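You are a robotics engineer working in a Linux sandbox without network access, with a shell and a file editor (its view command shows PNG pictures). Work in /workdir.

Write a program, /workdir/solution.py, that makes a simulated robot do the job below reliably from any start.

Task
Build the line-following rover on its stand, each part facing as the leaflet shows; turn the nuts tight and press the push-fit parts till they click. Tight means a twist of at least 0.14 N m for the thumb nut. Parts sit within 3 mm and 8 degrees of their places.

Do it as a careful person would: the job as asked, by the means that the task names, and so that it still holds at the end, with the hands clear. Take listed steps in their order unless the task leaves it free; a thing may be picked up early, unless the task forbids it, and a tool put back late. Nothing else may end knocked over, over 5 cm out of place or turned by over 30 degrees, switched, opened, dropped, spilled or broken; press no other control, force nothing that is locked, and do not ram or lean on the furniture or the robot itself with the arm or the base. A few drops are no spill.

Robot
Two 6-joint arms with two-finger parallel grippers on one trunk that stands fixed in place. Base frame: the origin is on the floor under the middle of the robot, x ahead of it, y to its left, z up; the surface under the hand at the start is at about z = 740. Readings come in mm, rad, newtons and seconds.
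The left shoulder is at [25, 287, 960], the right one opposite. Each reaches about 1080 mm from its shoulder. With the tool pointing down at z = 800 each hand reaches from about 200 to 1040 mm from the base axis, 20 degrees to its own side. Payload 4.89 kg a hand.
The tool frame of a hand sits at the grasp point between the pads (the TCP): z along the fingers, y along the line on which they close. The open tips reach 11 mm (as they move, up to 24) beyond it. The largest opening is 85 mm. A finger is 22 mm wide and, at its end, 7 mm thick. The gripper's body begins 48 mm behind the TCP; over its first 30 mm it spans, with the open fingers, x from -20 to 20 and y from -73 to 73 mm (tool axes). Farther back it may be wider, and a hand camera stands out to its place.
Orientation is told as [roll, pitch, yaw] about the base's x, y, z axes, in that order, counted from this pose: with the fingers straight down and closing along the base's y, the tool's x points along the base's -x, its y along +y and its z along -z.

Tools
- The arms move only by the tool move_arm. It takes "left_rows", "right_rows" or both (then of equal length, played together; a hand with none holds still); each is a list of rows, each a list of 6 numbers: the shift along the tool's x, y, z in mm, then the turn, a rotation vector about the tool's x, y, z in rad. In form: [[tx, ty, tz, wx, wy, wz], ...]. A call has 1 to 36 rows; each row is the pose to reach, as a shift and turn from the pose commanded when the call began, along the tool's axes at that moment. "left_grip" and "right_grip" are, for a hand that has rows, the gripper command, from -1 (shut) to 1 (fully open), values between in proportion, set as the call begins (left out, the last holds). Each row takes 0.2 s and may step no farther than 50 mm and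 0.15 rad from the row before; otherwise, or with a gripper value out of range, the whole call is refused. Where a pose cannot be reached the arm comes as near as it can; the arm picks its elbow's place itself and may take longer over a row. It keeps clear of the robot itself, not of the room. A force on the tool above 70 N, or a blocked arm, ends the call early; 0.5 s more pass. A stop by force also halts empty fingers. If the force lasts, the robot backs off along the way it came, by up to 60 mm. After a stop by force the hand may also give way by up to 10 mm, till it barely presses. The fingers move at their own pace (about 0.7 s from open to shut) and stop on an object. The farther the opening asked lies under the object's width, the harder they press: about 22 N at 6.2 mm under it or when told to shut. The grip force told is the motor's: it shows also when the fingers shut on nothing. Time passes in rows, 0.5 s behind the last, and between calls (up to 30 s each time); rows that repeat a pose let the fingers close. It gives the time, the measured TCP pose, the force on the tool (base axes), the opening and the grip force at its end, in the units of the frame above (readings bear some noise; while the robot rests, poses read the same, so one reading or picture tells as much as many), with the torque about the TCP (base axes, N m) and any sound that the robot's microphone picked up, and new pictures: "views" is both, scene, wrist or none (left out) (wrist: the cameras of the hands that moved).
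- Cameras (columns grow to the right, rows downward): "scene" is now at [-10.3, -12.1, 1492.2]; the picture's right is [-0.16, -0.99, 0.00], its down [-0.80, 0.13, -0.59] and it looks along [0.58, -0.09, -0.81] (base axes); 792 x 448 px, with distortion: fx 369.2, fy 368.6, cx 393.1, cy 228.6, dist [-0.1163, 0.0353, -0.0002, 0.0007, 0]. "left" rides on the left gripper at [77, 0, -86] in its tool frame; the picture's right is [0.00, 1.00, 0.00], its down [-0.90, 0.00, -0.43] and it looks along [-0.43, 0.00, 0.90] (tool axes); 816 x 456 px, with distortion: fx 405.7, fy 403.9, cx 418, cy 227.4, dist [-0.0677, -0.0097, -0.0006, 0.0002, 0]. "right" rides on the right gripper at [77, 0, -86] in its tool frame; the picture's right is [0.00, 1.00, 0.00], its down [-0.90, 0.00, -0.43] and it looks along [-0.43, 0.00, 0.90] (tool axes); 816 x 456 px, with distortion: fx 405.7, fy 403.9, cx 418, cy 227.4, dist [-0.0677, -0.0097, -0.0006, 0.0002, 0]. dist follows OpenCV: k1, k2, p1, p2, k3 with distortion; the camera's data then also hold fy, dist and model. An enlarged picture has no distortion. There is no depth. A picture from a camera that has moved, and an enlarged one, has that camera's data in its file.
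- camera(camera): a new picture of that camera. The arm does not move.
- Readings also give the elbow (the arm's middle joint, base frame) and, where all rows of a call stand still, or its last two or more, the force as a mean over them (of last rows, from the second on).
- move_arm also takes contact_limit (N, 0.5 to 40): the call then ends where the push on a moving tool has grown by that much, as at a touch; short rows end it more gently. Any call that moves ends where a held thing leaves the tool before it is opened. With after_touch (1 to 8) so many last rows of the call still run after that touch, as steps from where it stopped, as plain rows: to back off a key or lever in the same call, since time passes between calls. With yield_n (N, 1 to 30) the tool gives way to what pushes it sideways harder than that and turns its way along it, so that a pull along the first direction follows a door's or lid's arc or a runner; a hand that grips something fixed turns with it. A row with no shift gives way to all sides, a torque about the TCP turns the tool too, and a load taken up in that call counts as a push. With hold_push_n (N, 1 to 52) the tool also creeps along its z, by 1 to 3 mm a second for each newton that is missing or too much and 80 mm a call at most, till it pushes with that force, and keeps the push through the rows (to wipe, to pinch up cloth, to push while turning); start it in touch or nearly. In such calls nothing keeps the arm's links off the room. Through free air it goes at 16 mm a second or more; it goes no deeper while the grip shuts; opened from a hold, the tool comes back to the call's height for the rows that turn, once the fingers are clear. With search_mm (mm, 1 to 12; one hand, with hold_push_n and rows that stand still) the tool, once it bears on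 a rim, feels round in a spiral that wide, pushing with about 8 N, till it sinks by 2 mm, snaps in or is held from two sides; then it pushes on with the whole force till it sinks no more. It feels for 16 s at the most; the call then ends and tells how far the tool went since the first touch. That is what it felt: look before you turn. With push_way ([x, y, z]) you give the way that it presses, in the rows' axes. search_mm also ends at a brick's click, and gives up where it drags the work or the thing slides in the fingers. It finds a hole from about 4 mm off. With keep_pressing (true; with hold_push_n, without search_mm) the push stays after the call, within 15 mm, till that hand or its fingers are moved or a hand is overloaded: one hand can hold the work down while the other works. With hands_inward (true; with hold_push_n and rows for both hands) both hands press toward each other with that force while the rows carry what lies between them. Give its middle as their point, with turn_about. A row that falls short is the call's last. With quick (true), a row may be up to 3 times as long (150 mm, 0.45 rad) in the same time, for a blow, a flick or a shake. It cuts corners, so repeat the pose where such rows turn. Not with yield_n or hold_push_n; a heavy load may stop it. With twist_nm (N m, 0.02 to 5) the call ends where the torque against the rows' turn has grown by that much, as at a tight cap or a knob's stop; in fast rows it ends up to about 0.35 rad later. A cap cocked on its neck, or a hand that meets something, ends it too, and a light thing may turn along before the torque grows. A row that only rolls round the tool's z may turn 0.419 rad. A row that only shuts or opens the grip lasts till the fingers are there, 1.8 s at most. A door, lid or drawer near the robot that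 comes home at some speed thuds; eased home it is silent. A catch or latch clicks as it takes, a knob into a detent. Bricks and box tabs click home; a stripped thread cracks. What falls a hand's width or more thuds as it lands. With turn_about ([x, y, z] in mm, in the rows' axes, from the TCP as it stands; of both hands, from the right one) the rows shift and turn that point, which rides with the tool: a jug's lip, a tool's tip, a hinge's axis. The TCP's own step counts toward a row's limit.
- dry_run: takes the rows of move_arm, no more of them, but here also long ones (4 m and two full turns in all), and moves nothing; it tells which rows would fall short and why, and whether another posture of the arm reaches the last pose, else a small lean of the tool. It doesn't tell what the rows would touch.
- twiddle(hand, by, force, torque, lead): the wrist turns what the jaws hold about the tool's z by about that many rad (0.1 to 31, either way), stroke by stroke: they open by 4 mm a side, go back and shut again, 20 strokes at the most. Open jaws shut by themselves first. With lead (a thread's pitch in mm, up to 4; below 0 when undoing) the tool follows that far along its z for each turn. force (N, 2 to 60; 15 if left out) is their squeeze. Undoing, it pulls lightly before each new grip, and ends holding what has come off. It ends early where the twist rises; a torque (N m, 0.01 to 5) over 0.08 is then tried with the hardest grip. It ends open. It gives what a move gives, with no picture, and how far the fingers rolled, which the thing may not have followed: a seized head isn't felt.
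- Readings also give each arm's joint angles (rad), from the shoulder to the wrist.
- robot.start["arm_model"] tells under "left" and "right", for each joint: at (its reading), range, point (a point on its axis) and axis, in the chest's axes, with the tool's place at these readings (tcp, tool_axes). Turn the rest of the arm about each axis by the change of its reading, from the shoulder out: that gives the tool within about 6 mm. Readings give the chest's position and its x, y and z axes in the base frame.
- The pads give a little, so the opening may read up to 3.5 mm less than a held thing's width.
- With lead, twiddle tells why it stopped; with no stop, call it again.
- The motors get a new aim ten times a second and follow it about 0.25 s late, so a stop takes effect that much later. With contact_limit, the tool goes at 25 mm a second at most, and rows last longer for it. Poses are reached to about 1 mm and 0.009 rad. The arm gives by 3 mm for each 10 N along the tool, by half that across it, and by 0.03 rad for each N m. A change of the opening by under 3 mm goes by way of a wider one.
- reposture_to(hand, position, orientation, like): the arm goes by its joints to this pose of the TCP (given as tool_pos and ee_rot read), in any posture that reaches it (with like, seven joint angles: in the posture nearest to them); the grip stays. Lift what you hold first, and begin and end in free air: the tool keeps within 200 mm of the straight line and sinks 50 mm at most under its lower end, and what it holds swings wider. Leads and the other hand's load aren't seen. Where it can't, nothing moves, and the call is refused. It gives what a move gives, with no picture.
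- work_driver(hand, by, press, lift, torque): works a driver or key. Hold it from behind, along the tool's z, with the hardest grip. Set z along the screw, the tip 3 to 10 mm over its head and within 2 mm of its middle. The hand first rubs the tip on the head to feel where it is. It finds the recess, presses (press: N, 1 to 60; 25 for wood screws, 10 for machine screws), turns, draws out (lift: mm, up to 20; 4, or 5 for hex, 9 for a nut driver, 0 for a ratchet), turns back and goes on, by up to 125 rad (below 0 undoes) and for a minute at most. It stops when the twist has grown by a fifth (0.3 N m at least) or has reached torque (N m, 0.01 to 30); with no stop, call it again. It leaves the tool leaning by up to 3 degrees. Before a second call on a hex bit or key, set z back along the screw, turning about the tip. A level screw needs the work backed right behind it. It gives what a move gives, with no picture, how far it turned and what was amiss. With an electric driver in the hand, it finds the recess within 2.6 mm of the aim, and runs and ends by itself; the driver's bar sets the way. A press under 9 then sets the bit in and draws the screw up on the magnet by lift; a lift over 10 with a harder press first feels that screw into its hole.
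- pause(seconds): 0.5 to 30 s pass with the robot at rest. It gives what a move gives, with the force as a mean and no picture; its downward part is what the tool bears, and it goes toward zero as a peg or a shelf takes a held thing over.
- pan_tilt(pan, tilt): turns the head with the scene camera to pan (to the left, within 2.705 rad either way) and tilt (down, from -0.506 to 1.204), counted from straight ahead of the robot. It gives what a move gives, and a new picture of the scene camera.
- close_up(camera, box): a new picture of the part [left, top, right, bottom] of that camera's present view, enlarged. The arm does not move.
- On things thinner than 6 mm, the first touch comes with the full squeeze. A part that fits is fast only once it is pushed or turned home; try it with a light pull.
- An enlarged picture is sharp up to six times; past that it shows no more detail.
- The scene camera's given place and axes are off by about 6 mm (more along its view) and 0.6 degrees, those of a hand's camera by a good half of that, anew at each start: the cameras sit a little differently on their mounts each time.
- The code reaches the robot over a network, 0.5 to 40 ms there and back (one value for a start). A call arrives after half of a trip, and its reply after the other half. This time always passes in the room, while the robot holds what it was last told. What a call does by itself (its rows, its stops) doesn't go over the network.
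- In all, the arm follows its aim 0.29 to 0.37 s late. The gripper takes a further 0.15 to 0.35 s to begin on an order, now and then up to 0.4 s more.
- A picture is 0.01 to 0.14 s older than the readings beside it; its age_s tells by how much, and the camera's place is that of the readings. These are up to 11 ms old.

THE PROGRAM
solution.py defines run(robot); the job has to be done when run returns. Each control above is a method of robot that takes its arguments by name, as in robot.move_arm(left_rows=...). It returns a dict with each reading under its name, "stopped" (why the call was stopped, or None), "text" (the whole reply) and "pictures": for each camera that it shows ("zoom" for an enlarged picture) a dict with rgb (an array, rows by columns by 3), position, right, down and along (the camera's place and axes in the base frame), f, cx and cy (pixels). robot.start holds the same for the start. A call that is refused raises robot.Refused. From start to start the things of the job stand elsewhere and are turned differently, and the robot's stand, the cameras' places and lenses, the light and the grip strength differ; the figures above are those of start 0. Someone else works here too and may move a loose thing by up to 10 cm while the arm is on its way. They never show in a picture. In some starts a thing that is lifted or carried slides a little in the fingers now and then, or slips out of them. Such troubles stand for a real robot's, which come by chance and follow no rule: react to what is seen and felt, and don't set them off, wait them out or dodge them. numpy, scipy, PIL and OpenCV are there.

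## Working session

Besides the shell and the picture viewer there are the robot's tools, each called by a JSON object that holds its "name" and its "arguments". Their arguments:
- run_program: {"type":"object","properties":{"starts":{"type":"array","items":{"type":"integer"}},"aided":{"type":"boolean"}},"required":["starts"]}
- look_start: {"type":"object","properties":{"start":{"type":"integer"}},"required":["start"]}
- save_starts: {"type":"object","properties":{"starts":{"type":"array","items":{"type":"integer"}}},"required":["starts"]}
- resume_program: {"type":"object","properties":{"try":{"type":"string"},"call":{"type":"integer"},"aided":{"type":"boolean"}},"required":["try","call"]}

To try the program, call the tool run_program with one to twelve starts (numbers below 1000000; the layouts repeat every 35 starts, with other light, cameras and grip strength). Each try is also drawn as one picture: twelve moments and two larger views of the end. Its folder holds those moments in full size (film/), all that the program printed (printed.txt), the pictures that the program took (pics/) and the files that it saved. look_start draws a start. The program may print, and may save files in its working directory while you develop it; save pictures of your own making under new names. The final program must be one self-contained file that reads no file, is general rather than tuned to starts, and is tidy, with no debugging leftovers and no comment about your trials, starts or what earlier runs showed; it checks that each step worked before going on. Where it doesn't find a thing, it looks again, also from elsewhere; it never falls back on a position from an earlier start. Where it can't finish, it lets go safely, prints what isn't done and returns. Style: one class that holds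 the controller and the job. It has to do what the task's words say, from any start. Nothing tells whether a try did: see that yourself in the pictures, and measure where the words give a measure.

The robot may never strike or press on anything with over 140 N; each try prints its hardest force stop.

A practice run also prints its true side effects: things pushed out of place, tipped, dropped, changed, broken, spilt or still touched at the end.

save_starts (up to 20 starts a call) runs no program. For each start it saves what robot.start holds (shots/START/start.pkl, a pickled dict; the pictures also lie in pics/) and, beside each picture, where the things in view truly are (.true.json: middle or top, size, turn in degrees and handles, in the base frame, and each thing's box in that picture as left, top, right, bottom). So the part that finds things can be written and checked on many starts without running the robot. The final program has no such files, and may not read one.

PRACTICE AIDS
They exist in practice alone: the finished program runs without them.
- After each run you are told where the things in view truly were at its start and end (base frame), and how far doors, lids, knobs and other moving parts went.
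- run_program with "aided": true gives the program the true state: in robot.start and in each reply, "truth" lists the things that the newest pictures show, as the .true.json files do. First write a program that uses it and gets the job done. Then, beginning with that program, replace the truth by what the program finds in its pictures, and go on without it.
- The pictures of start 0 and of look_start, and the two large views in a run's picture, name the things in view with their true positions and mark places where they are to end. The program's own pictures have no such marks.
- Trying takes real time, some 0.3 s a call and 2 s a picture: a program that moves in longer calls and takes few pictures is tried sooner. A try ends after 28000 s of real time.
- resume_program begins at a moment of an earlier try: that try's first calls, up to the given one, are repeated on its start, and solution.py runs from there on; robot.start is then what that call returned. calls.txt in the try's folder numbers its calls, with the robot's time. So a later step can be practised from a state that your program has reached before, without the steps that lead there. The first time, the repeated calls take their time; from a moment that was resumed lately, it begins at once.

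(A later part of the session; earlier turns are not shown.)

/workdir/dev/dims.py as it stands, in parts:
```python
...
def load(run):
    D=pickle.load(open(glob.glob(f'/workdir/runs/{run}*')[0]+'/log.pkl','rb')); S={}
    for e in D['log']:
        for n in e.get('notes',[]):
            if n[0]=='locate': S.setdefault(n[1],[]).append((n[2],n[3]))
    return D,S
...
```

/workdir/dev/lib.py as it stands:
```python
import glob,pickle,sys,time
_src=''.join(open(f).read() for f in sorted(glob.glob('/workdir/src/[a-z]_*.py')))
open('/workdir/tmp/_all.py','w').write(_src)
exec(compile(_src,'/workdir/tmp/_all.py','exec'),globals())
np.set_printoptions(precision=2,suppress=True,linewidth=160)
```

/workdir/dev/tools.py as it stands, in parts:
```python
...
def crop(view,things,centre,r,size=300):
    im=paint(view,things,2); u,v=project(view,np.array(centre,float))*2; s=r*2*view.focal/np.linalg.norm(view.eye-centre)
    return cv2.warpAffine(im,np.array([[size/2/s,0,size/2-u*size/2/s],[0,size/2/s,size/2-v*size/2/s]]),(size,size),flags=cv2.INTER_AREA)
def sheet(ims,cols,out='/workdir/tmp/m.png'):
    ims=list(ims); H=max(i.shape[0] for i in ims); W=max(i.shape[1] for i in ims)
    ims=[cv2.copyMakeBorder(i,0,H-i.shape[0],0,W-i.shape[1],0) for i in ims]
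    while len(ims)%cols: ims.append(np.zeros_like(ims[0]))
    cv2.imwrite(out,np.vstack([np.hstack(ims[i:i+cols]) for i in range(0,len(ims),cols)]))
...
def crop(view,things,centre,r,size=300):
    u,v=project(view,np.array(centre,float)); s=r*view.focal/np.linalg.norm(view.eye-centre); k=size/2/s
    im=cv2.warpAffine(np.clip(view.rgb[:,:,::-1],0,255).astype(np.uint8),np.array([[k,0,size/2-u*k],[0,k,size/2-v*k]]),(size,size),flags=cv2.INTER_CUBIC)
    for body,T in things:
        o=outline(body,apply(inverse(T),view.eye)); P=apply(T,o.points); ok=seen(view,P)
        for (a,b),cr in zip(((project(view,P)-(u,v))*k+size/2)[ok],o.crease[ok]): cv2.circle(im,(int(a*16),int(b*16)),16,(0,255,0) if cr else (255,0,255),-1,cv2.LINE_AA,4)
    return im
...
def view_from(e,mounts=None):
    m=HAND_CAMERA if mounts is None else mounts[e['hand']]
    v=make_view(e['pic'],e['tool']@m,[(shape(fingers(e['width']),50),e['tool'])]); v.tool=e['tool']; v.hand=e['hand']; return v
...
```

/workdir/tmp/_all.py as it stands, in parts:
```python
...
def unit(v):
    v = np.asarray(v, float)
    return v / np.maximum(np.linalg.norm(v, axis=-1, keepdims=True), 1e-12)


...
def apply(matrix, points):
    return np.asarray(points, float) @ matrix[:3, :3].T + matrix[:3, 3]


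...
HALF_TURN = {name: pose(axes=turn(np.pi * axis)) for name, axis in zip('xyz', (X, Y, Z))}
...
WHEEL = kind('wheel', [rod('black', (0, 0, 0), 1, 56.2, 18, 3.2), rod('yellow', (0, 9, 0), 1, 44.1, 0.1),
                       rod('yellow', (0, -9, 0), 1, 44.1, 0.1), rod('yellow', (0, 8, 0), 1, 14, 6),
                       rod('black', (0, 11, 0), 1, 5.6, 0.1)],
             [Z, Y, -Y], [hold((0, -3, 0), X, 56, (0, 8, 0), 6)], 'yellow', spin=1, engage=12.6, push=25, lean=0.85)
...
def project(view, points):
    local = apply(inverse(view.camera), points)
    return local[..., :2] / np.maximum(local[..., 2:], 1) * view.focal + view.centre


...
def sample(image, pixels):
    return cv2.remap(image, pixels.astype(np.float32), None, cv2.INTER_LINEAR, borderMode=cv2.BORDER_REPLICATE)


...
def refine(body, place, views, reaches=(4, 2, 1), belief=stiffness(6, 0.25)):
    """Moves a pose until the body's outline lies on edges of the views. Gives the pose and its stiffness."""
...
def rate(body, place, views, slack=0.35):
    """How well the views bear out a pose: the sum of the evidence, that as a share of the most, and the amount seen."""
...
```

```bash
cd /workdir && cat runs/014_start0/trace.txt | cut -c1-260 | tail -50; ls runs/014_start0 runs/015_start0; cat runs/015_start0/trace.txt | cut -c1-220 | head -70
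```

```text
[ 310s c215]  locate wheel False [658.2 -69.2 768.1] z[-0.68  0.33  0.65] x[-0.2   0.78 -0.6 ] moved [21.43  2.15] views [27, 28, 29] share -0.1
[ 329s c221]  HUNT wheel [658.24 -69.2  768.07] ['[ 665.  -125.8  757. ] z[ 0.13 -0.94  0.31] x[ 0.99  0.11 -0.06]']
[ 347s c226]  locate wheel True [ 665.  -126.   757.4] z[ 0.11 -0.94  0.32] x[ 0.99  0.1  -0.05] moved [0.45 0.01] views [33, 34] share 0.51
[ 361s c226]  plan NONE
[ 373s c226]  RELAY right w 56 open 69 cost 0.8 take z [-0.16  0.42 -0.89] goal [ 478.8 -202.9  791.9] z[ 0.   -0.71 -0.71] x[-0.   -0.71  0.71] spare 198
[ 402s c231]  take w 56.3 [ 0.03  0.    0.23 -0.19  0.14  0.06] view 35
[ 414s c234]    . {'contact_limit': 3} d  F [0.3, 1.0, -0.2] w 56.3 ["stopped in row 10 (right hand): touch lies on the row's line, as far a"]
[ 417s c236]  put down [ 479.09 -213.25  776.24]
[ 431s c241]  locate wheel True [ 480.6 -213.1  775.9] z[ 0.15 -0.    0.99] x[ 0.99 -0.   -0.15] moved [1.53 0.  ] views [36, 37] share 0.68
[ 432s c241]  plan right w 56 open 69 cost 0.0 take z [ 0.  0. -1.] goal [663.2 -84.7 797.3] z[ 0.  0. -1.] x[0.01 1.   0.  ] spare 155
[ 443s c246]  take w 55.5 [ 0.19  0.    0.19 -0.11  0.23 -0.01] view 38
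[ 450s c249]  aim held [-0.39 -0.17  0.2   0.    0.03  0.08] base [ 4.25  3.07  0.14 -0.09 -0.07 -1.72] view 39
[ 464s c255]    . {'hold_push_n': 12.5} d [ 1.29  7.63 -0.13] F [-1.5, -12.8, 1.8] w 56.1 []
[ 468s c256]    . {'hold_push_n': 25} d [ 2.19 21.73  3.57] F [0.3, -10.2, 7.0] w 55.1 []
[ 473s c257]    . {'hold_push_n': 31} d [ 3.49 34.63  7.67] F [-2.5, -23.9, 14.5] w 54.7 []
[ 473s c257]  insert d [ 3.49 34.63  7.67] w 54.7
[ 481s c261]  FINISH FAILED view 40
[ 491s c266]  locate wheel True [662.7 -85.9 766.8] z[-0.19  0.64  0.74] x[-0.98 -0.14 -0.13] moved [15.31  2.48] views [41, 42] share 0.73
[ 505s c266]  plan NONE
[ 514s c266]  RELAY right w 56 open 69 cost 0.0 take z [-0.    0.07 -1.  ] goal [ 477.  -203.6  788.3] z[ 0.   -0.71 -0.71] x[ 0.   -0.71  0.71] spare 245
[ 541s c273]  take w 55.7 [-0.34  0.    0.33  0.   -0.19 -0.21] view 43
[ 556s c277]    . {'contact_limit': 3} d  F [0.3, -0.1, 0.3] w 55.7 ["stopped in row 9 (right hand): touch lies on the row's line, as far al"]
[ 558s c279]  put down [ 477.05 -209.51  775.9 ]
[ 572s c284]  locate wheel True [ 477.  -209.1  776.2] z[-0.02 -0.    1.  ] x[ 1.   -0.01  0.02] moved [0.48 0.01] views [44, 45] share 0.7
[ 573s c284]  plan right w 56 open 69 cost 0.0 take z [ 0.  0. -1.] goal [665.2 -83.9 797.6] z[ 0. -0. -1.] x[ 0.04  1.   -0.  ] spare 153
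[ 584s c290]  take w 55.4 [ 0.16  0.   -0.29  0.17  0.05  0.07] view 46
[ 591s c293]  aim held [-0.44 -0.18  0.4  -0.    0.08 -0.05] base [ 0.76  0.56  0.27 -0.13 -0.12  0.16] view 47
[ 601s c299]    . {'hold_push_n': 12.5} d [ 1.34  6.46 -0.15] F [0.4, -10.2, 1.6] w 56.0 []
[ 605s c300]    . {'hold_push_n': 25} d [ 1.54 21.36  2.35] F [-1.1, -11.4, 8.0] w 55.5 []
[ 609s c301]    . {'hold_push_n': 31} d [ 3.94 36.06  6.35] F [0.7, -19.1, 15.6] w 54.6 []
[ 609s c301]  insert d [ 3.94 36.06  6.35] w 54.6
[ 615s c305]  FINISH FAILED view 48
[ 636s c312]  locate wheel False [672.6 -96.7 773.8] z[ 0.33 -0.49  0.8 ] x[-0.94 -0.22  0.26] moved [20.65  2.45] views [49, 50, 51] share -0.04
[ 650s c319]  HUNT wheel [672.64 -96.69 773.79] ['[ 673.9 -115.5  748.5] z[ 0.14 -0.99  0.01] x[ 0.99  0.14 -0.01]']
[ 662s c324]  locate wheel True [ 674.2 -115.4  748.7] z[-0.34 -0.94 -0.  ] x[ 0.94 -0.34 -0.  ] moved [0.34 0.02] views [55, 56] share 0.55
[ 683s c324]  plan NONE
[ 736s c324]  RELAY right w 56 open 69 cost 0.8 take z [-0.  0. -1.] goal [ 477.8 -209.6  775.3] z[ 0. -0. -1.] x[ 0.  1. -0.] spare 243
[ 756s c331]  take w 55.8 [ 0.11  0.    0.14 -0.19 -0.06 -0.03] view 57
[ 761s c334]    . {'contact_limit': 3} d  F [-0.2, -0.4, -0.1] w 55.8 ["stopped in row 10 (right hand): touch lies on the row's line, as far a"]
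[ 762s c336]  put down [ 478.84 -209.72  756.43]
[ 770s c341]  locate wheel True [ 478.9 -209.8  756.6] z[ 0.06 -1.    0.  ] x[1.   0.06 0.  ] moved [0.17 0.01] views [58, 59] share 0.54
[ 793s c341]  plan NONE
[ 835s c341]  RELAY right w 56 open 69 cost 0.4 take z [ 0. -0. -1.] goal [ 477.8 -209.6  773.3] z[ 0. -0. -1.] x[ 0.  1. -0.] spare 153
[ 855s c346]  take w 55.1 [0.54 0.   0.42 0.08 0.15 0.01] view 60
[ 860s c348]    . {} d  F [-0.1, 0.4, 0.7] w 0.0 ['stopped in row 13 (right hand): the held thing left the tool; the commanded pose is now the measured one']
[ 860s c348]   TRAVEL FAILED right [ 477.8 -210.1  790.7] z[ 0. -0. -1.] x[-0.  1. -0.] from [ 478.7 -210.2  792.8] z[-0. -0. -1.] x[-0.  1.  0.]
[ 861s c349]  LOST [ 478.67 -209.66  778.85]
[ 861s c349]  put down [ 478.67 -209.66  778.85]
[ 879s c356]  HUNT wheel [ 478.67 -209.66  778.85] ['[ 478.4 -209.6  757. ] z[ 0.27 -0.96 -0.01] x[ 0.96  0.27 -0.  ]']
[ 884s c358] cpu {'travel': 6, 'look': 7, 'go_and_look': 10, 'locate': 57, 'plan_seating': 80, 'plan_relay': 117, 'grasp': 4, 'do': 275, 'find_parts': 9, 'hunt': 11}
runs/014_start0:
calls.txt
film
film.png
log.pkl
pics
printed.txt
solution.py
states.json
trace.txt

runs/015_start0:
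calls.txt
film
film.png
log.pkl
pics
printed.txt
solution.py
trace.txt
[ 146s c150] zero cmd [ 0.4  21.77  2.8 ] err [ 0.  -0.1  0. ] F [1.2, 0.5, -0.2] T [-0.02, 0.01, 0.02] []
[ 147s c151] zero cmd [ 0.4  21.77  2.8 ] err [ 0.  -0.1  0. ] F [-1.4, -0.1, -0.6] T [-0.02, 0.04, 0.01] []
[ 149s c152] zero cmd [ 0.4  21.77  2.8 ] err [0. 0. 0.] F [0.3, -0.4, -0.1] T [-0.02, 0.0, 0.0] []
[ 150s c153] 0.3 cmd [ 0.7  21.77  2.8 ] err [-0.3  0.   0. ] F [0.4, -0.5, -0.2] T [0.02, 0.01, 0.01] []
[ 151s c154] 0.3 cmd [ 0.4  21.77  2.8 ] err [ 0.  -0.1  0. ] F [0.5, -0.3, -1.1] T [0.01, 0.02, 0.01] []
[ 152s c155] 0.3 cmd [ 0.7  21.77  2.8 ] err [-0.3  0.   0. ] F [0.4, 0.4, 0.1] T [0.01, -0.04, 0.03] []
[ 154s c156] 0.3 cmd [ 0.4  21.77  2.8 ] err [0. 0. 0.] F [0.2, -1.2, -0.8] T [-0.01, 0.01, 0.0] []
[ 154s c157] 2 cmd [ 0.4  21.77  4.8 ] err [ 0.   0.1 -0.1] F [0.1, -0.7, -0.5] T [0.01, 0.04, 0.03] []
[ 157s c158] 2 cmd [ 0.4  21.77  2.8 ] err [ 0.   0.1 -0.1] F [1.0, -0.1, 0.2] T [0.01, 0.01, 0.0] []
[ 158s c159] 2 cmd [ 0.4  21.77  4.8 ] err [ 0.1 -0.1 -0.1] F [0.0, -1.1, 0.0] T [-0.01, 0.0, 0.0] []
[ 159s c160] 2 cmd [ 0.4  21.77  2.8 ] err [-0.1  0.1 -0.4] F [-0.1, 0.2, -0.1] T [-0.03, 0.0, 0.0] []
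[ 160s c161] 10 cmd [ 0.4  21.77 12.8 ] err [-0.1 -0.2 -0.6] F [1.0, 0.4, 0.5] T [0.04, 0.0, 0.0] []
[ 162s c162] 10 cmd [ 0.4  21.77  2.8 ] err [ 0.1  0.  -0.3] F [-0.3, -0.2, 0.0] T [0.0, 0.02, 0.02] []
[ 163s c163] 10 cmd [ 0.4  21.77 12.8 ] err [ 0.5 -0.3 -0.7] F [0.0, -0.1, -0.1] T [-0.01, 0.01, 0.03] []
[ 164s c164] 10 cmd [ 0.4  21.77  2.8 ] err [-0.4  0.1 -0.1] F [-0.8, -0.1, 0.7] T [-0.02, 0.0, 0.0] []
[ 166s c165] home cmd [ 0.4 13.9  0.1] err [-0.2   0.27 -0.8 ] F [-0.6, -0.9, 0.2] T [-0.02, 0.01, -0.01] []
[ 167s c166] home cmd [ 0.2  13.73  0.8 ] err [-0.11 -0.45 -0.6 ] F [0.4, 0.9, -0.7] T [0.01, 0.02, 0.0] []
[ 169s c167] home cmd [ 0.11 14.45  0.6 ] err [-0.11 -0.38 -0.7 ] F [0.2, -0.3, 0.3] T [-0.02, 0.0, 0.04] []
[ 170s c168]  cmd [ 0.11 12.45  0.6 ] err [-0.21  0.12 -0.7 ] F [-0.6, 2.6, 1.1] T [0.0, 0.01, 0.02] []
[ 172s c169]  cmd [ 0.11 10.45  0.6 ] err [ 0.29  0.72 -0.  ] F [1.1, 4.8, -0.1] T [0.06, -0.03, 0.04] []
[ 173s c170]  cmd [0.11 8.45 0.6 ] err [0.69 2.42 0.8 ] F [-0.4, 8.4, 2.1] T [0.11, 0.04, 0.02] []
[ 175s c171]  cmd [0.11 6.45 0.6 ] err [0.89 4.12 0.9 ] F [-1.3, 12.3, 2.6] T [0.13, 0.02, -0.01] []
[ 177s c172]  cmd [0.11 4.45 0.6 ] err [1.09 5.22 1.7 ] F [-0.5, 15.4, 3.2] T [0.14, -0.02, -0.01] []
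[ 178s c173]  cmd [0.11 3.95 0.6 ] err [1.39 5.42 1.3 ] F [-1.0, 16.6, 3.7] T [0.12, 0.0, -0.02] []
[ 179s c174]  cmd [0.11 3.45 0.6 ] err [1.29 4.92 1.6 ] F [0.5, 15.5, 5.1] T [0.11, -0.04, 0.06] []
[ 182s c175]  cmd [0.11 2.95 0.6 ] err [ 0.49 -0.48 -0.7 ] F [0.1, 0.5, -1.6] T [-0.03, -0.01, 0.01] []
[ 183s c176]  cmd [0.11 2.45 0.6 ] err [-0.01 -0.88 -0.6 ] F [0.3, -0.6, -0.6] T [-0.04, -0.01, 0.03] []
[ 185s c177]  cmd [0.11 1.95 0.6 ] err [ 0.09 -0.38 -0.6 ] F [0.1, 0.1, 0.1] T [0.0, 0.01, -0.03] []
[ 187s c178]  cmd [0.11 1.45 0.6 ] err [ 0.09  0.12 -0.6 ] F [-0.6, 0.3, -0.2] T [-0.01, -0.01, -0.05] []
[ 188s c179]  cmd [0.11 0.95 0.6 ] err [-0.01 -0.38 -0.7 ] F [-0.2, 0.0, 0.8] T [-0.02, -0.04, -0.02] []
[ 190s c180]  cmd [0.11 0.45 0.6 ] err [-0.01  0.12 -0.7 ] F [-0.2, 0.6, -0.7] T [-0.01, 0.01, 0.0] []
[ 191s c181]  cmd [ 0.11 -0.05  0.6 ] err [-0.31 -0.38 -0.7 ] F [-0.1, -0.1, -0.1] T [0.01, 0.02, 0.04] []
[ 192s c182]  cmd [ 0.11 -0.55  0.6 ] err [ 0.09  0.02 -0.  ] F [-0.5, -1.1, -0.2] T [0.01, 0.04, -0.01] []
[ 194s c183]  cmd [ 0.11 -1.05  0.6 ] err [-0.01 -0.18 -0.2 ] F [0.2, 0.4, -0.5] T [-0.01, 0.0, -0.02] []
[ 196s c184]  cmd [ 0.11 -1.55  0.6 ] err [-0.01  0.32 -0.2 ] F [0.0, 0.2, -0.7] T [-0.01, 0.0, -0.03] []
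[ 198s c185]  cmd [ 0.11 -2.05  0.6 ] err [-0.21  0.12 -0.  ] F [-0.4, 1.7, 0.3] T [0.0, -0.01, 0.01] []
[ 199s c186]  cmd [ 0.11 -2.55  0.6 ] err [ 0.19  0.52 -0.1 ] F [-0.5, 3.7, 0.0] T [0.07, 0.06, 0.0] []
[ 201s c187]  cmd [ 0.11 -3.05  0.6 ] err [ 0.19  1.02 -0.2 ] F [-1.3, 3.6, 0.2] T [0.07, 0.02, 0.0] []
[ 203s c188]  cmd [ 0.11 -3.55  0.6 ] err [ 0.19  1.52 -0.2 ] F [0.6, 7.0, 0.4] T [0.13, -0.01, 0.01] []
[ 205s c189]  cmd [ 0.11 -4.05  0.6 ] err [ 0.09  2.02 -0.3 ] F [0.2, 6.5, 0.2] T [0.12, -0.02, 0.02] []
[ 207s c190]  cmd [ 0.11 -4.55  0.6 ] err [ 0.09  2.42 -0.3 ] F [1.0, 8.9, 0.4] T [0.17, -0.01, -0.02] []
[ 209s c191]  cmd [ 0.11 -4.55  0.6 ] err [-0.01  2.42 -0.4 ] F [0.0, 9.1, 0.4] T [0.19, 0.0, -0.04] []
[ 212s c192] pull cmd [ 0.11 -3.85  0.6 ] err [ 0.19  1.72 -0.5 ] F [-0.8, 7.4, 0.8] T [0.14, 0.04, -0.09] []
[ 213s c193] pull cmd [ 0.11 -3.15  0.6 ] err [ 0.09  1.12 -0.4 ] F [0.1, 4.0, -0.5] T [0.1, -0.04, 0.0] []
[ 214s c194] pull cmd [ 0.11 -2.45  0.6 ] err [-0.01  0.42 -0.3 ] F [-0.6, 3.8, -2.5] T [0.07, 0.02, -0.02] []
[ 216s c195] pull cmd [ 0.11 -1.75  0.6 ] err [-0.01 -0.18 -0.4 ] F [-0.2, 0.9, -0.1] T [0.03, -0.04, -0.02] []
[ 218s c196] pull cmd [ 0.11 -1.05  0.6 ] err [-0.01 -0.88 -0.4 ] F [-0.3, 0.5, 0.2] T [0.01, 0.02, 0.01] []
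[ 220s c197] pull cmd [ 0.11 -0.35  0.6 ] err [ 0.19 -0.58 -0.7 ] F [1.0, 0.9, -0.4] T [0.04, 0.0, 0.04] []
[ 221s c198] pull cmd [0.11 0.35 0.6 ] err [ 0.09 -0.28 -0.7 ] F [0.1, -0.5, -0.5] T [-0.01, -0.01, -0.02] []
[ 223s c199] pull cmd [0.11 1.05 0.6 ] err [ 0.09 -0.98 -0.7 ] F [0.4, 0.1, 0.2] T [0.0, -0.03, -0.01] []
[ 225s c200] pull cmd [0.11 1.75 0.6 ] err [ 0.49 -0.68  0.2 ] F [0.0, -0.2, -0.3] T [-0.01, -0.02, -0.01] []
[ 227s c201] pull cmd [0.11 2.45 0.6 ] err [ 0.79 -0.48  0.2 ] F [0.5, 0.9, -0.6] T [0.01, 0.02, -0.01] []
[ 228s c202] pull cmd [0.11 3.15 0.6 ] err [ 0.79 -1.18  0.2 ] F [-0.2, -0.5, -1.5] T [0.0, -0.01, 0.0] []
[ 230s c203] pull cmd [0.11 3.85 0.6 ] err [ 0.69 -0.68  0.3 ] F [-0.1, -0.5, -0.5] T [0.03, 0.0, 0.0] []
[ 232s c204] pull cmd [0.11 4.55 0.6 ] err [ 0.79 -0.48  0.1 ] F [0.3, 0.5, -0.6] T [0.02, 0.01, 0.0] []
[ 234s c205] pull cmd [0.11 5.25 0.6 ] err [-0.01  0.12 -0.1 ] F [0.9, 0.6, -0.6] T [-0.02, 0.01, -0.03] []
[ 235s c206] again cmd [0.11 4.45 0.6 ] err [-0.21  0.02 -0.1 ] F [0.8, -0.1, -0.1] T [0.01, 0.01, 0.08] []
[ 237s c207] again cmd [0.11 3.65 0.6 ] err [ 0.89 -0.38 -0.2 ] F [0.0, -0.1, 0.0] T [0.0, -0.01, -0.02] []
[ 238s c208] again cmd [0.11 2.85 0.6 ] err [ 0.59 -0.48 -0.6 ] F [0.3, -0.8, -0.3] T [0.02, 0.01, 0.03] []
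[ 240s c209] again cmd [0.11 2.05 0.6 ] err [ 0.59  0.32 -0.6 ] F [0.7, 0.2, 0.7] T [-0.05, -0.04, 0.02] []
[ 241s c210] again cmd [0.11 1.25 0.6 ] err [ 0.49 -0.08 -0.5 ] F [-0.4, 0.0, -1.0] T [0.0, 0.01, 0.02] []
[ 242s c211] again cmd [0.11 0.45 0.6 ] err [ 0.29 -0.18 -0.7 ] F [-0.3, 0.5, 0.3] T [-0.01, -0.01, 0.01] []
[ 244s c212] again cmd [ 0.11 -0.35  0.6 ] err [ 0.19 -0.08 -0.7 ] F [0.8, -0.8, -0.7] T [0.0, -0.01, 0.03] []
[ 246s c213] again cmd [ 0.11 -1.15  0.6 ] err [ 0.09 -0.38 -0.8 ] F [-0.3, -0.4, -0.9] T [0.02, 0.0, 0.01] []
[ 248s c214] again cmd [ 0.11 -1.95  0.6 ] err [-0.01  0.02 -0.1 ] F [0.4, 1.4, -1.7] T [0.05, 0.0, 0.0] []
[ 250s c215] again cmd [ 0.11 -2.75  0.6 ] err [-0.01  0.82 -0.1 ] F [-0.1, 2.6, 0.5] T [0.06, -0.03, -0.02] []
[ 251s c216] again cmd [ 0.11 -3.55  0.6 ] err [-0.01  1.52 -0.1 ] F [0.3, 7.3, 0.2] T [0.13, 0.0, -0.04] []
[ 253s c217] again cmd [ 0.11 -4.35  0.6 ] err [ 0.19  2.12 -0.1 ] F [-1.6, 9.1, 0.3] T [0.18, 0.04, -0.03] []
[ 254s c218] again cmd [ 0.11 -5.15  0.6 ] err [ 0.29  2.92 -0.2 ] F [-1.5, 8.9, 0.0] T [0.22, 0.05, -0.02] []
[ 256s c219] again cmd [ 0.11 -5.95  0.6 ] err [ 0.49  3.62 -0.2 ] F [-1.9, 10.6, 1.1] T [0.23, 0.04, -0.07] []
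```

```bash
cd /workdir && sed -n 160,185p runs/014_start0/calls.txt | cut -c1-330; sed -n '/^def _exp/,$p' solution.py
```

```text
160 319.9 s close_up
161 328.5 s move_arm
162 328.5 s close_up
163 329.9 s move_arm
164 332.0 s move_arm
165 333.0 s move_arm
166 335.0 s move_arm
167 336.9 s move_arm
168 339.2 s move_arm
169 339.2 s close_up
170 340.6 s move_arm
171 341.6 s move_arm
172 342.6 s move_arm
173 343.7 s move_arm
174 346.3 s move_arm
175 347.6 s move_arm
176 349.0 s move_arm
177 350.4 s move_arm
178 350.4 s close_up
179 356.0 s move_arm
180 357.8 s move_arm
181 361.9 s move_arm
182 361.9 s close_up
183 367.1 s move_arm
184 368.0 s move_arm
185 368.0 s close_up
def _exp(self):
    h='left'; goal=np.array([[-0.0006965718890579729, -0.9999988344107575, 0.0013587477041019618, 664.503022258746], [-1.0000122512134064, 0.0007070330782390239, 0.007749215772395923, 61.82671026061254], [-0.007750167442767116, -0.0013532516830819126, -1.000011578109494, 797.701389704005], [0.0, 0.0, 0.0, 1.0]]); R=self.robot
    self.state=R.pause(seconds=0.5); print(list(self.state))
    self.cmd=self.tool(h)
    def step(d,rows=3,tag='',**o):
        loc=np.array(d,float)@self.cmd[:3,:3]; r=[*loc.tolist(),0,0,0]
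        self.state=R.move_arm(left_rows=[r]*rows,**o); self.cmd=shifted(self.cmd,d)
        _say(tag,'cmd',(self.cmd-goal)[:3,3],'err',(self.tool(h)-self.cmd)[:3,3],'F',self.state['left_wrist_force'],'T',self.state['left_ft_torque'],[l[:60] for l in _extra(self.state)])
    for i in range(3): step((0,0,0),tag='zero')
    for i in range(4): step((0.3*(-1)**i,0,0),tag='0.3')
    for i in range(4): step((0,0,2*(-1)**i),tag='2')
    for i in range(4): step((0,0,10*(-1)**i),tag='10')
    for i in range(3): step((goal-self.tool(h))[:3,3]+(0,14,0),tag='home')
    for i in range(5): step((0,-2,0))
    for i in range(18):
        step((0,-0.5,0))
        if 'snap' in self.state['text']: break
    step((0,0,0),rows=5)
    for i in range(14):
        step((0,0.7,0),tag='pull')
        if 'pop' in self.state['text']: break
    for i in range(16):
        step((0,-0.8,0),tag='again')
_B.build=_exp
```

```bash
cd /workdir && head -32 runs/014_start0/trace.txt | cut -c1-300; cat runs/014_start0/printed.txt | head -20; ls runs/014_start0/film runs/015_start0/film
```

```text
[   0s c71] == 0 red motor
[  10s c76]  locate red motor True [399.6 141.  750.3] z[-1.   -0.04  0.  ] x[ 0.04 -1.   -0.  ] moved [1.13 0.09] views [0, 1] share 0.73
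[  12s c76]  plan NONE
[  13s c76]  RELAY right w 55.6 open 68.6 cost 1.3 take z [ 0.71  0.03 -0.71] goal [ 503.1 -226.7  776.3] z[ 0.    0.71 -0.71] x[0.   0.71 0.71] spare 132
[  34s c85]  take w 55.1 [ 0.21  0.    0.04 -0.1   0.16  0.1 ] view 2
[  50s c89]    . {'contact_limit': 3} d  F [0.8, 0.2, 0.8] w 55.1 ["stopped in row 8 (right hand): touch lies on the row's line, as far al"]
[  53s c91]  put down [ 502.29 -212.05  759.34]
[  66s c96]  locate red motor True [ 501.9 -212.1  758.6] z[-0.   -0.01  1.  ] x[-1. -0. -0.] moved [0.83 0.01] views [3, 4] share 0.65
[  66s c96]  plan left w 21.6 open 34.6 cost 0.0 take z [ 0.    0.01 -1.  ] goal [644.6  32.9 805.3] z[ 0.  0. -1.] x[-1. -0. -0.] spare 149
[  85s c103]  take w 20.5 [ 0.3   0.   -0.24 -0.37 -0.    0.22] view 5
[  96s c107]  aim held [ 0.89 -0.11  0.17 -0.06  2.74 -0.14] base [-0.15  0.    0.34  0.05 -0.01 -0.02] view 6
[ 102s c112]    . {'contact_limit': 3.5} d [-0.04 -0.63  0.71] F [0.0, 0.6, -1.3] w 20.5 ['heard: snap', "stopped in row 5 (left hand): touch lies on the row's line, as far alo"]
[ 102s c112]  insert d [-0.04 -0.63  0.71] w 20.5
[ 106s c116]  seated view 7 [-0.47 -0.58  1.97 -0.53  0.65 -0.19] clicked True
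[ 106s c116] == 1 blue motor
[ 123s c122]  locate blue motor True [ 494.9 -305.2  759.3] z[ 0.01 -0.    1.  ] x[ 0.03 -1.   -0.01] moved [1.89 0.11] views [8, 9] share 0.64
[ 124s c122]  plan right w 21.6 open 34.6 cost 1.1 take z [-0.01  0.   -1.  ] goal [644.5 -53.1 812.6] z[ 0.  0. -1.] x[-1. -0. -0.] spare 142
[ 138s c131]  take w 20.8 [ 0.67  0.   -0.23  0.13  0.37  0.46] view 10
[ 147s c134]  aim held [ 0.47 -0.18 -1.   -0.23  0.02 -0.03] base [ 0.1  -0.59 -0.17 -0.1   0.05 -0.05] view 11
[ 155s c139]    . {'contact_limit': 3.5} d [-0.95 -0.28  0.62] F [-0.1, 0.4, -1.8] w 20.8 ['heard: snap', "stopped in row 6 (right hand): touch lies on the row's line, as far al"]
[ 155s c139]  insert d [-0.95 -0.28  0.62] w 20.8
[ 160s c143]  NOT SEATED view 12 [-1.17 -0.25  2.11  0.7   0.47  0.01] clicked True
[ 160s c143]  FINISH FAILED view 12
[ 172s c148]  locate blue motor True [651.9 -53.8 783.5] z[ 0. -0.  1.] x[ 1. -0. -0.] moved [2.19 0.01] views [13, 14] share 0.65
[ 172s c148]  seated view 14 [-0.23 -0.06  0.14  0.24  0.04 -0.09] clicked True
[ 172s c148] == 2 wheel
[ 212s c160]  locate wheel True [590.1 146.  775.5] z[0.27 0.01 0.96] x[-0.96 -0.    0.27] moved [1.78 3.1 ] views [15, 16, 17, 18] share 0.55
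[ 213s c160]  plan left w 56 open 69 cost 0.0 take z [ 0.   -0.01 -1.  ] goal [664.1  62.5 796.8] z[-0. -0. -1.] x[-0. -1.  0.] spare 285
[ 225s c166]  take w 54.8 [-0.02  0.    0.48 -0.11  0.26  0.13] view 19
[ 231s c169]  aim held [-0.4  -0.12 -0.1  -0.    0.23  0.03] base [ 0.4   0.12  0.35  0.   -0.1  -0.16] view 20
[ 237s c174]    . {'contact_limit': 3.5} d [ 0.22  0.87 -0.5 ] F [-0.2, -1.1, -0.8] w 54.8 ['heard: snap, pop', "stopped in row 10 (left hand): touch lies on the row's line, as far al"]
[ 237s c174]  insert d [ 0.22  0.87 -0.5 ] w 54.8
Not done: wheel, cell, cell, line sensor, line sensor, spacer, spacer, spacer, spacer, deck, thumb nut, thumb nut, thumb nut, thumb nut, controller, sonar, mast
real 884 s; ['[ 160s c143]  NOT SEATED view 12 [-1.17 -0.25  2.11  0.7   0', '[ 160s c143]  FINISH FAILED view 12', '[ 293s c208]  FINISH FAILED view 26', "[ 329s c221]  HUNT wheel [658.24 -69.2  768.07] ['[ 665.  -1", '[ 481s c261]  FINISH FAILED view 40', '[ 615s c305]  FINISH FAILED view 48']
runs/014_start0/film:
00_117s.png
01_146s.png
02_173s.png
03_209s.png
04_250s.png
05_295s.png
06_329s.png
07_391s.png
08_488s.png
09_588s.png
10_688s.png
11_833s.png

runs/015_start0/film:
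00_117s.png
01_137s.png
02_154s.png
03_173s.png
04_199s.png
05_221s.png
06_263s.png
07_294s.png
08_328s.png
09_364s.png
10_405s.png
11_428s.png
```

View /workdir/runs/015_start0/film.png

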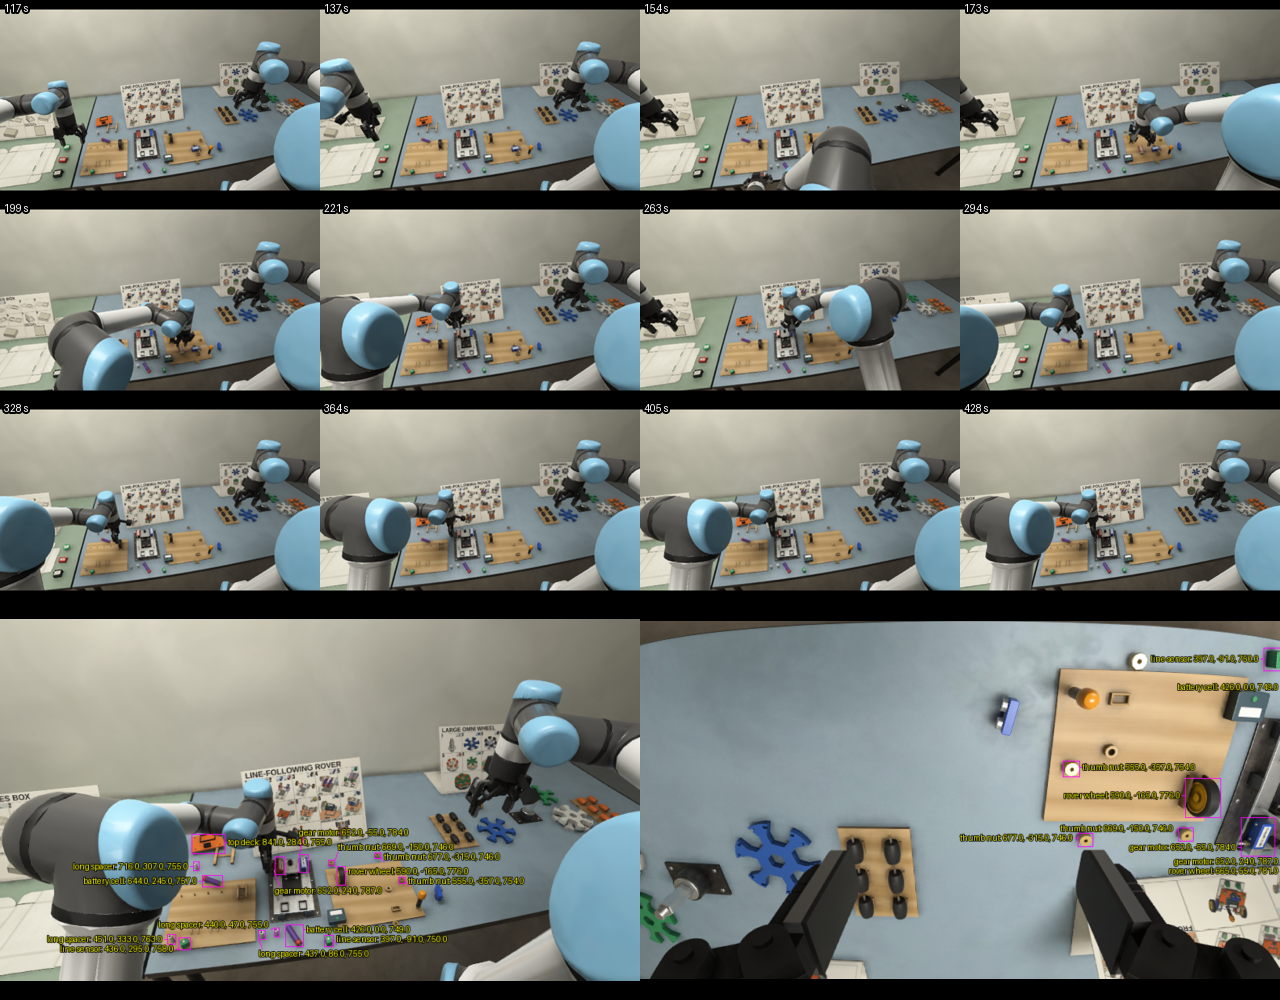

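```bash
cd /workdir && tail -n +70 runs/015_start0/trace.txt | cut -c1-200; sed -n 33,45p runs/014_start0/trace.txt | cut -c1-260; grep -c . runs/015_start0/calls.txt; cat runs/015_start0/printed.txt; grep -n "snap\|pop" runs/008_start1/printed.txt | cut -c1-250 | head -20
```

```text
[ 256s c219] again cmd [ 0.11 -5.95  0.6 ] err [ 0.49  3.62 -0.2 ] F [-1.9, 10.6, 1.1] T [0.23, 0.04, -0.07] []
[ 259s c220] again cmd [ 0.11 -6.75  0.6 ] err [ 0.39  4.42 -0.3 ] F [0.1, 13.8, 0.5] T [0.31, -0.02, -0.04] []
[ 261s c221] again cmd [ 0.11 -7.55  0.6 ] err [ 0.39  5.12 -0.3 ] F [0.0, 15.6, 0.6] T [0.31, 0.02, -0.04] []
[ 261s c221] cpu {}
[ 241s c178]  seated view 21 [ 0.2   0.74 -0.4  -0.28  0.    0.35] clicked True
[ 241s c178] == 3 wheel
[ 254s c185]  locate wheel True [ 590.1 -165.7  775.1] z[ 0.27 -0.01  0.96] x[-0.96 -0.    0.27] moved [1.71 0.04] views [22, 23] share 0.63
[ 255s c185]  plan right w 56 open 69 cost 0.0 take z [-0.    0.01 -1.  ] goal [664.1 -84.  797.4] z[ 0. -0. -1.] x[ 0.  1. -0.] spare 278
[ 264s c192]  take w 54.9 [-0.28  0.   -0.11 -0.11  0.04  0.1 ] view 24
[ 275s c196]  aim held [ 0.26 -0.14  0.07 -0.    0.58  0.04] base [-0.6  -0.29 -0.02  0.07  0.02 -0.24] view 25
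[ 280s c201]    . {'contact_limit': 3.5} d [ 0.29 -7.49 -0.86] F [0.1, 0.4, -0.5] w 54.9 ["stopped in row 6 (right hand): touch lies on the row's line, as far al"]
[ 283s c202]    . {'hold_push_n': 12.5} d [-0.01 -4.69 -0.16] F [0.1, -11.4, 3.1] w 54.9 ['heard: pop']
[ 286s c203]    . {'hold_push_n': 25} d [0.19 8.21 0.04] F [-1.2, -16.2, 2.8] w 54.9 []
[ 288s c204]    . {'hold_push_n': 31} d [ 0.89 19.91  1.94] F [-2.0, -17.4, 8.0] w 55.6 []
[ 288s c204]  insert d [ 0.89 19.91  1.94] w 55.6
[ 293s c208]  FINISH FAILED view 26
[ 310s c215]  locate wheel False [658.2 -69.2 768.1] z[-0.68  0.33  0.65] x[-0.2   0.78 -0.6 ] moved [21.43  2.15] views [27, 28, 29] share -0.1
242
['stopped', 'text', 'time', 'left_tool_pos', 'left_ee_rot', 'left_wrist_force', 'left_mean force', 'left_ft_torque', 'left_width', 'left_gripper_force', 'left_joint angles', 'left_elbow', 'right_tool_pos', 'right_ee_rot', 'right_wrist_force', 'right_mean force', 'right_ft_torque', 'right_width', 'right_gripper_force', 'right_joint angles', 'right_elbow', 'chest position', 'chest axes', 'head pan, tilt', 'pictures']
real 261 s; []
38:touch: d[-0.1   0.3   0.18] F[0.3, 0.7, 1.0] w20.8 g30.7 ['heard: snap', "stopped in row 8 (left hand): the force on the tool changed by as much as was asked; the commanded pose now lies on the row's line, as far along as the tool got"] []
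51:push20: d[ 0.3  -0.1   1.46] F[-7.2, 0.5, 19.4] w17.7 g30.6 ['heard: snap'] []
63:push30: d[ 1.3   0.3  -3.24] F[-5.2, 2.1, 28.6] w17.6 g30.7 ['heard: snap'] []
```

```bash
cd /workdir && cat dev/tools.py; ls runs/014_start0/pics | head -50; cat shots/0/*.true.json 2>/dev/null | head -c 1500; ls shots/0 shots/0/pics
```

```text
exec(open('/workdir/dev/lib.py').read())
def undist(pic):
    if 'dist' not in pic: return pic
    K=np.array([[pic['f'],0,pic['cx']],[0,pic['fy'],pic['cy']],[0,0,1]]); N=K.copy(); N[1,1]=K[0,0]
    return {**pic,'rgb':cv2.undistort(pic['rgb'],K,np.array(pic['dist'],float),None,N)}
def cam_of(pic):
    R=np.array([pic['right'],pic['down'],pic['along']],float).T; u,_,vt=np.linalg.svd(R); return pose(pic['position'],u@vt)
def paint(view,things,sc=1):
    im=cv2.resize(np.clip(view.rgb[:,:,::-1],0,255).astype(np.uint8),None,fx=sc,fy=sc,interpolation=cv2.INTER_CUBIC)
    for body,T in things:
        o=outline(body,apply(inverse(T),view.eye)); P=apply(T,o.points); ok=seen(view,P)
        for (u,v),cr in zip(((project(view,P)+0.5)*sc-0.5)[ok],o.crease[ok]): cv2.circle(im,(int(u*16),int(v*16)),14,(0,255,0) if cr else (255,0,255),-1,cv2.LINE_AA,4)
    return im
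def crop(view,things,centre,r,size=300):
    im=paint(view,things,2); u,v=project(view,np.array(centre,float))*2; s=r*2*view.focal/np.linalg.norm(view.eye-centre)
    return cv2.warpAffine(im,np.array([[size/2/s,0,size/2-u*size/2/s],[0,size/2/s,size/2-v*size/2/s]]),(size,size),flags=cv2.INTER_AREA)
def sheet(ims,cols,out='/workdir/tmp/m.png'):
    ims=list(ims); H=max(i.shape[0] for i in ims); W=max(i.shape[1] for i in ims)
    ims=[cv2.copyMakeBorder(i,0,H-i.shape[0],0,W-i.shape[1],0) for i in ims]
    while len(ims)%cols: ims.append(np.zeros_like(ims[0]))
    cv2.imwrite(out,np.vstack([np.hstack(ims[i:i+cols]) for i in range(0,len(ims),cols)]))
def brief(T): return f"{T[:3,3].round(1)} z{T[:3,2].round(2)} x{T[:3,0].round(2)}"
def crop(view,things,centre,r,size=300):
    u,v=project(view,np.array(centre,float)); s=r*view.focal/np.linalg.norm(view.eye-centre); k=size/2/s
    im=cv2.warpAffine(np.clip(view.rgb[:,:,::-1],0,255).astype(np.uint8),np.array([[k,0,size/2-u*k],[0,k,size/2-v*k]]),(size,size),flags=cv2.INTER_CUBIC)
    for body,T in things:
        o=outline(body,apply(inverse(T),view.eye)); P=apply(T,o.points); ok=seen(view,P)
        for (a,b),cr in zip(((project(view,P)-(u,v))*k+size/2)[ok],o.crease[ok]): cv2.circle(im,(int(a*16),int(b*16)),16,(0,255,0) if cr else (255,0,255),-1,cv2.LINE_AA,4)
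    return im
KINDS={k.name:k for k in [RED_MOTOR,BLUE_MOTOR,WHEEL,CELL,SENSOR,SPACER,DECK,NUT,CONTROLLER,SONAR,MAST,CHASSIS,STAND,DECK_REST,LEAFLET]}
def view_from(e,mounts=None):
    m=HAND_CAMERA if mounts is None else mounts[e['hand']]
    v=make_view(e['pic'],e['tool']@m,[(shape(fingers(e['width']),50),e['tool'])]); v.tool=e['tool']; v.hand=e['hand']; return v
def things_from(D):
    return [thing(KINDS.get(n) or BOARDS[1 if T[1,3]>D['things'][0][1][1,3] else -1],T) for n,T in D['things']]
089_zoom.json
089_zoom.png
091_zoom.json
091_zoom.png
095_zoom.json
095_zoom.png
102_zoom.json
102_zoom.png
117_zoom.json
117_zoom.png
120_zoom.json
120_zoom.png
125_zoom.json
125_zoom.png
134_zoom.json
134_zoom.png
144_zoom.json
144_zoom.png
147_zoom.json
147_zoom.png
151_zoom.json
151_zoom.png
153_zoom.json
153_zoom.png
164_zoom.json
164_zoom.png
174_zoom.json
174_zoom.png
176_zoom.json
176_zoom.png
180_zoom.json
180_zoom.png
185_zoom.json
185_zoom.png
188_zoom.json
188_zoom.png
192_zoom.json
192_zoom.png
194_zoom.json
194_zoom.png
197_zoom.json
197_zoom.png
204_zoom.json
204_zoom.png
214_zoom.json
214_zoom.png
218_zoom.json
218_zoom.png
222_zoom.json
222_zoom.png
shots/0:
pics
start.pkl

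shots/0/pics:
000_left.json
000_left.png
000_left.true.json
000_right.json
000_right.png
000_right.true.json
000_scene.json
000_scene.png
000_scene.true.json
```

```bash
cd /workdir && cat > tmp/t7.py <<'E'
exec(open('/workdir/dev/tools.py').read())
import pickle
D=pickle.load(open('runs/014_start0/log.pkl','rb'))
for i in (19,20,21,25): e=D['log'][i]; print(i,e['call'],e['tool'][:3,3],e['width'])
E
python tmp/t7.py; sed -n 165,175p runs/015_start0/calls.txt; sed -n 165,175p runs/014_start0/calls.txt; head -c 600 runs/014_start0/pics/194_zoom.json; ls runs/015_start0/pics | head -30
```

```text
19 162 [590.  150.4 844.1] 69.3
20 169 [664.5  82.7 798.4] 54.8
21 178 [664.6  62.8 853.1] 85.3
25 196 [ 664.1 -103.6  797.1] 54.9
165 332.0 s move_arm
166 333.9 s move_arm
167 335.7 s move_arm
168 338.0 s move_arm
169 338.0 s close_up
170 339.3 s pause
171 340.5 s move_arm
172 341.8 s move_arm
173 343.0 s move_arm
174 344.2 s move_arm
175 345.4 s move_arm
165 333.0 s move_arm
166 335.0 s move_arm
167 336.9 s move_arm
168 339.2 s move_arm
169 339.2 s close_up
170 340.6 s move_arm
171 341.6 s move_arm
172 342.6 s move_arm
173 343.7 s move_arm
174 346.3 s move_arm
175 347.6 s move_arm
{"position": [722.1, 12.2, 887.4], "right": [-0.7049, -0.7092, -0.0031], "down": [-0.3596, 0.3536, 0.8635], "along": [-0.6113, 0.6099, -0.5043], "f": 940.9, "cx": 403.3, "cy": 206.6, "age_s": 0.079}205_zoom.json
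205_zoom.png
```

```bash
cd /workdir && for d in runs/006_*; do echo $d $(stat -c '%y' $d/solution.py | cut -c12-19) $(stat -c '%y' $d/log.pkl | cut -c12-19) $(stat -c '%y' $d/film.png | cut -c12-19) $(tail -1 $d/calls.txt) $(tail -1 $d/printed.txt | cut -c1-60); done; nproc; free -g; ps aux --sort=-%cpu | head -5 | cut -c1-150
```

```text
runs/006_start0 16:33:55 16:34:11 00:00:00 9 10.1 s move_arm
runs/006_start2 16:34:19 16:34:34 00:00:00 9 11.1 s move_arm
runs/006_start3 16:34:19 16:34:33 00:00:00 9 10.8 s move_arm short right (array([-121.35, -0.3 , -0.69]), array([-0.0
runs/006_start4 16:33:58 16:34:13 00:00:00 9 10.5 s move_arm short right (array([-36.55, -1.9 , 0.21]), array([ 0. ,
runs/006_start5 16:34:20 16:34:34 00:00:00 9 9.8 s move_arm
runs/006_start6 16:33:55 16:34:12 00:00:00 9 10.5 s move_arm
runs/006_start7 16:33:55 16:34:12 00:00:00 9 10.4 s move_arm short right (array([-26.95, 0. , 0.81]), array([-0.0029
runs/006_start8 16:34:18 16:34:33 00:00:00 9 10.5 s move_arm
2
               total        used        free      shared  buff/cache   available
Mem:               3           0           3           0           0           3
Swap:              0           0           0
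USER       PID %CPU %MEM    VSZ   RSS TTY      STAT START   TIME COMMAND
agent     3402  3.8  0.0   5768  3080 ?        S    18:35   0:00 bash /dev/fd/3
root         1  0.4  0.3  67616 13228 ?        S<Ll 16:19   0:33 /process_api --firecracker-init --addr 0.0.0.0:2024 --max-ws-buffer-size 32768 --bloc
root      3045  0.2  0.0      0     0 ?        I    18:31   0:00 [kdamond.0]
```

```bash
cd /workdir && cat > tmp/t7.py <<'E'
exec(open('/workdir/dev/tools.py').read())
import pickle
D=pickle.load(open('runs/014_start0/log.pkl','rb')); L=D['log']
ims=[]
for e in L:
    for n in e.get('notes',[]):
        if n[0]=='locate' and n[1]=='wheel' and n[4] and n[3][0]<40:
            T=n[2]; vs=[view_from(L[i],D['mounts']) for i in n[3]]
            A=refine(WHEEL.body,T,vs,(1.5,0.8))[0]; B=refine(WHEEL.body,T@HALF_TURN['z'],vs,(3,1.5,0.8))[0]
            print(n[3],[ (round(abs(unit(T[:3,3]-v.eye)@T[:3,1]),2),round(rate(WHEEL.body,A,[v]).total),round(rate(WHEEL.body,B,[v]).total)) for v in vs])
            ims+=[crop(v,[],T[:3,3],36,240) for v in vs]
sheet(ims,5)
E
python tmp/t7.py
```

```text
[15, 16, 17, 18] [(np.float64(0.31), 241, 272), (np.float64(0.0), 306, 292), (np.float64(0.62), 317, 276), (np.float64(0.62), 368, 328)]
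[22, 23] [(np.float64(0.29), 280, 262), (np.float64(0.0), 275, 297)]
[33, 34] [(np.float64(0.99), 264, 153), (np.float64(0.76), 523, 494)]
[36, 37] [(np.float64(0.3), 257, 305), (np.float64(0.43), 474, 391)]
```

View /workdir/tmp/m.png

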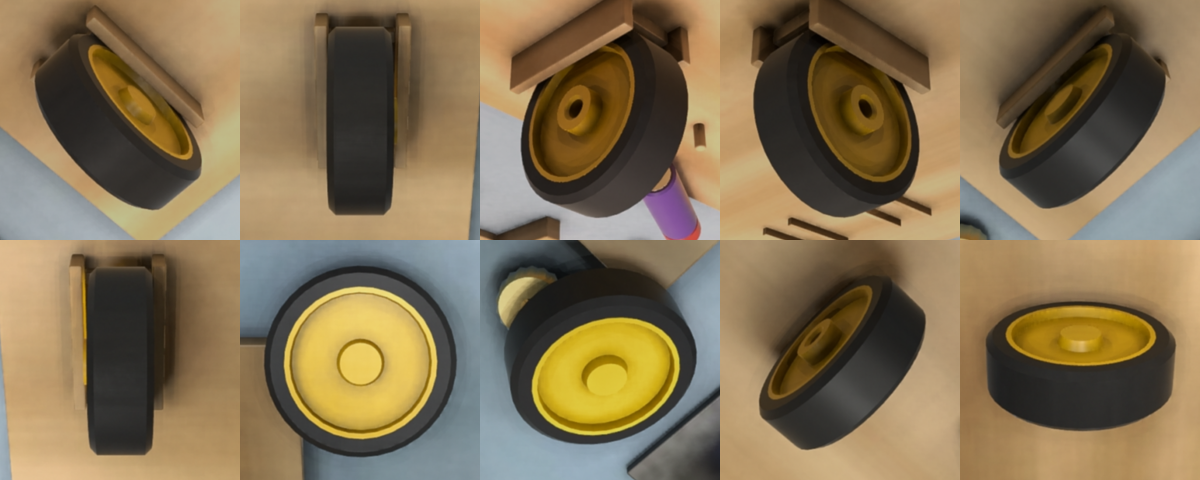

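```bash
cd /workdir && cat > tmp/t7.py <<'E'
exec(open('/workdir/dev/tools.py').read())
import pickle
D=pickle.load(open('runs/014_start0/log.pkl','rb')); L=D['log']
def hole(view,place):
    if (view.eye-place[:3,3])@place[:3,1]<0: place=place@HALF_TURN['z']
    ang=np.arange(12)*np.pi/6; ring=np.c_[np.cos(ang),0*ang,np.sin(ang)]
    b=[sample(view.rgb,project(view,apply(place,r*ring+11*Y))[None])[0][:,:2].mean(1) for r in (0.8,1.6,4.9)]
    return np.percentile(np.r_[b[0],b[1]],30)/np.median(b[2])
for e in L:
    for n in e.get('notes',[]):
        if n[0]=='locate' and n[1]=='wheel' and n[4]:
            T=n[2]; vs=[view_from(L[i],D['mounts']) for i in n[3]]
            A=refine(WHEEL.body,T,vs,(1.5,0.8))[0]; B=A@HALF_TURN['z']
            print(n[3],[ (float(round(-unit(T[:3,3]-v.eye)@T[:3,1],2)),round(rate(WHEEL.body,A,[v]).total-rate(WHEEL.body,B,[v]).total),float(round(hole(v,A),2))) for v in vs])
E
python tmp/t7.py
```

```text
[15, 16, 17, 18] [(-0.31, -26, 0.75), (-0.0, 12, 1.0099999904632568), (0.62, 32, 0.17000000178813934), (0.62, 39, 0.18000000715255737)]
[22, 23] [(0.29, 36, 1.2000000476837158), (-0.0, -24, 1.0)]
[33, 34] [(0.99, 107, 1.0), (0.76, 35, 1.0099999904632568)]
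[36, 37] [(-0.3, -45, 0.5), (0.43, 88, 1.059999942779541)]
[41, 42] [(0.28, 40, 0.9800000190734863), (0.81, 63, 0.25999999046325684)]
[44, 45] [(-0.3, -48, 1.0800000429153442), (0.42, 77, 0.75)]
[55, 56] [(0.91, 81, 0.2199999988079071), (0.91, 83, 0.25999999046325684)]
[58, 59] [(0.91, 86, 0.4000000059604645), (0.91, 99, 0.25999999046325684)]
```

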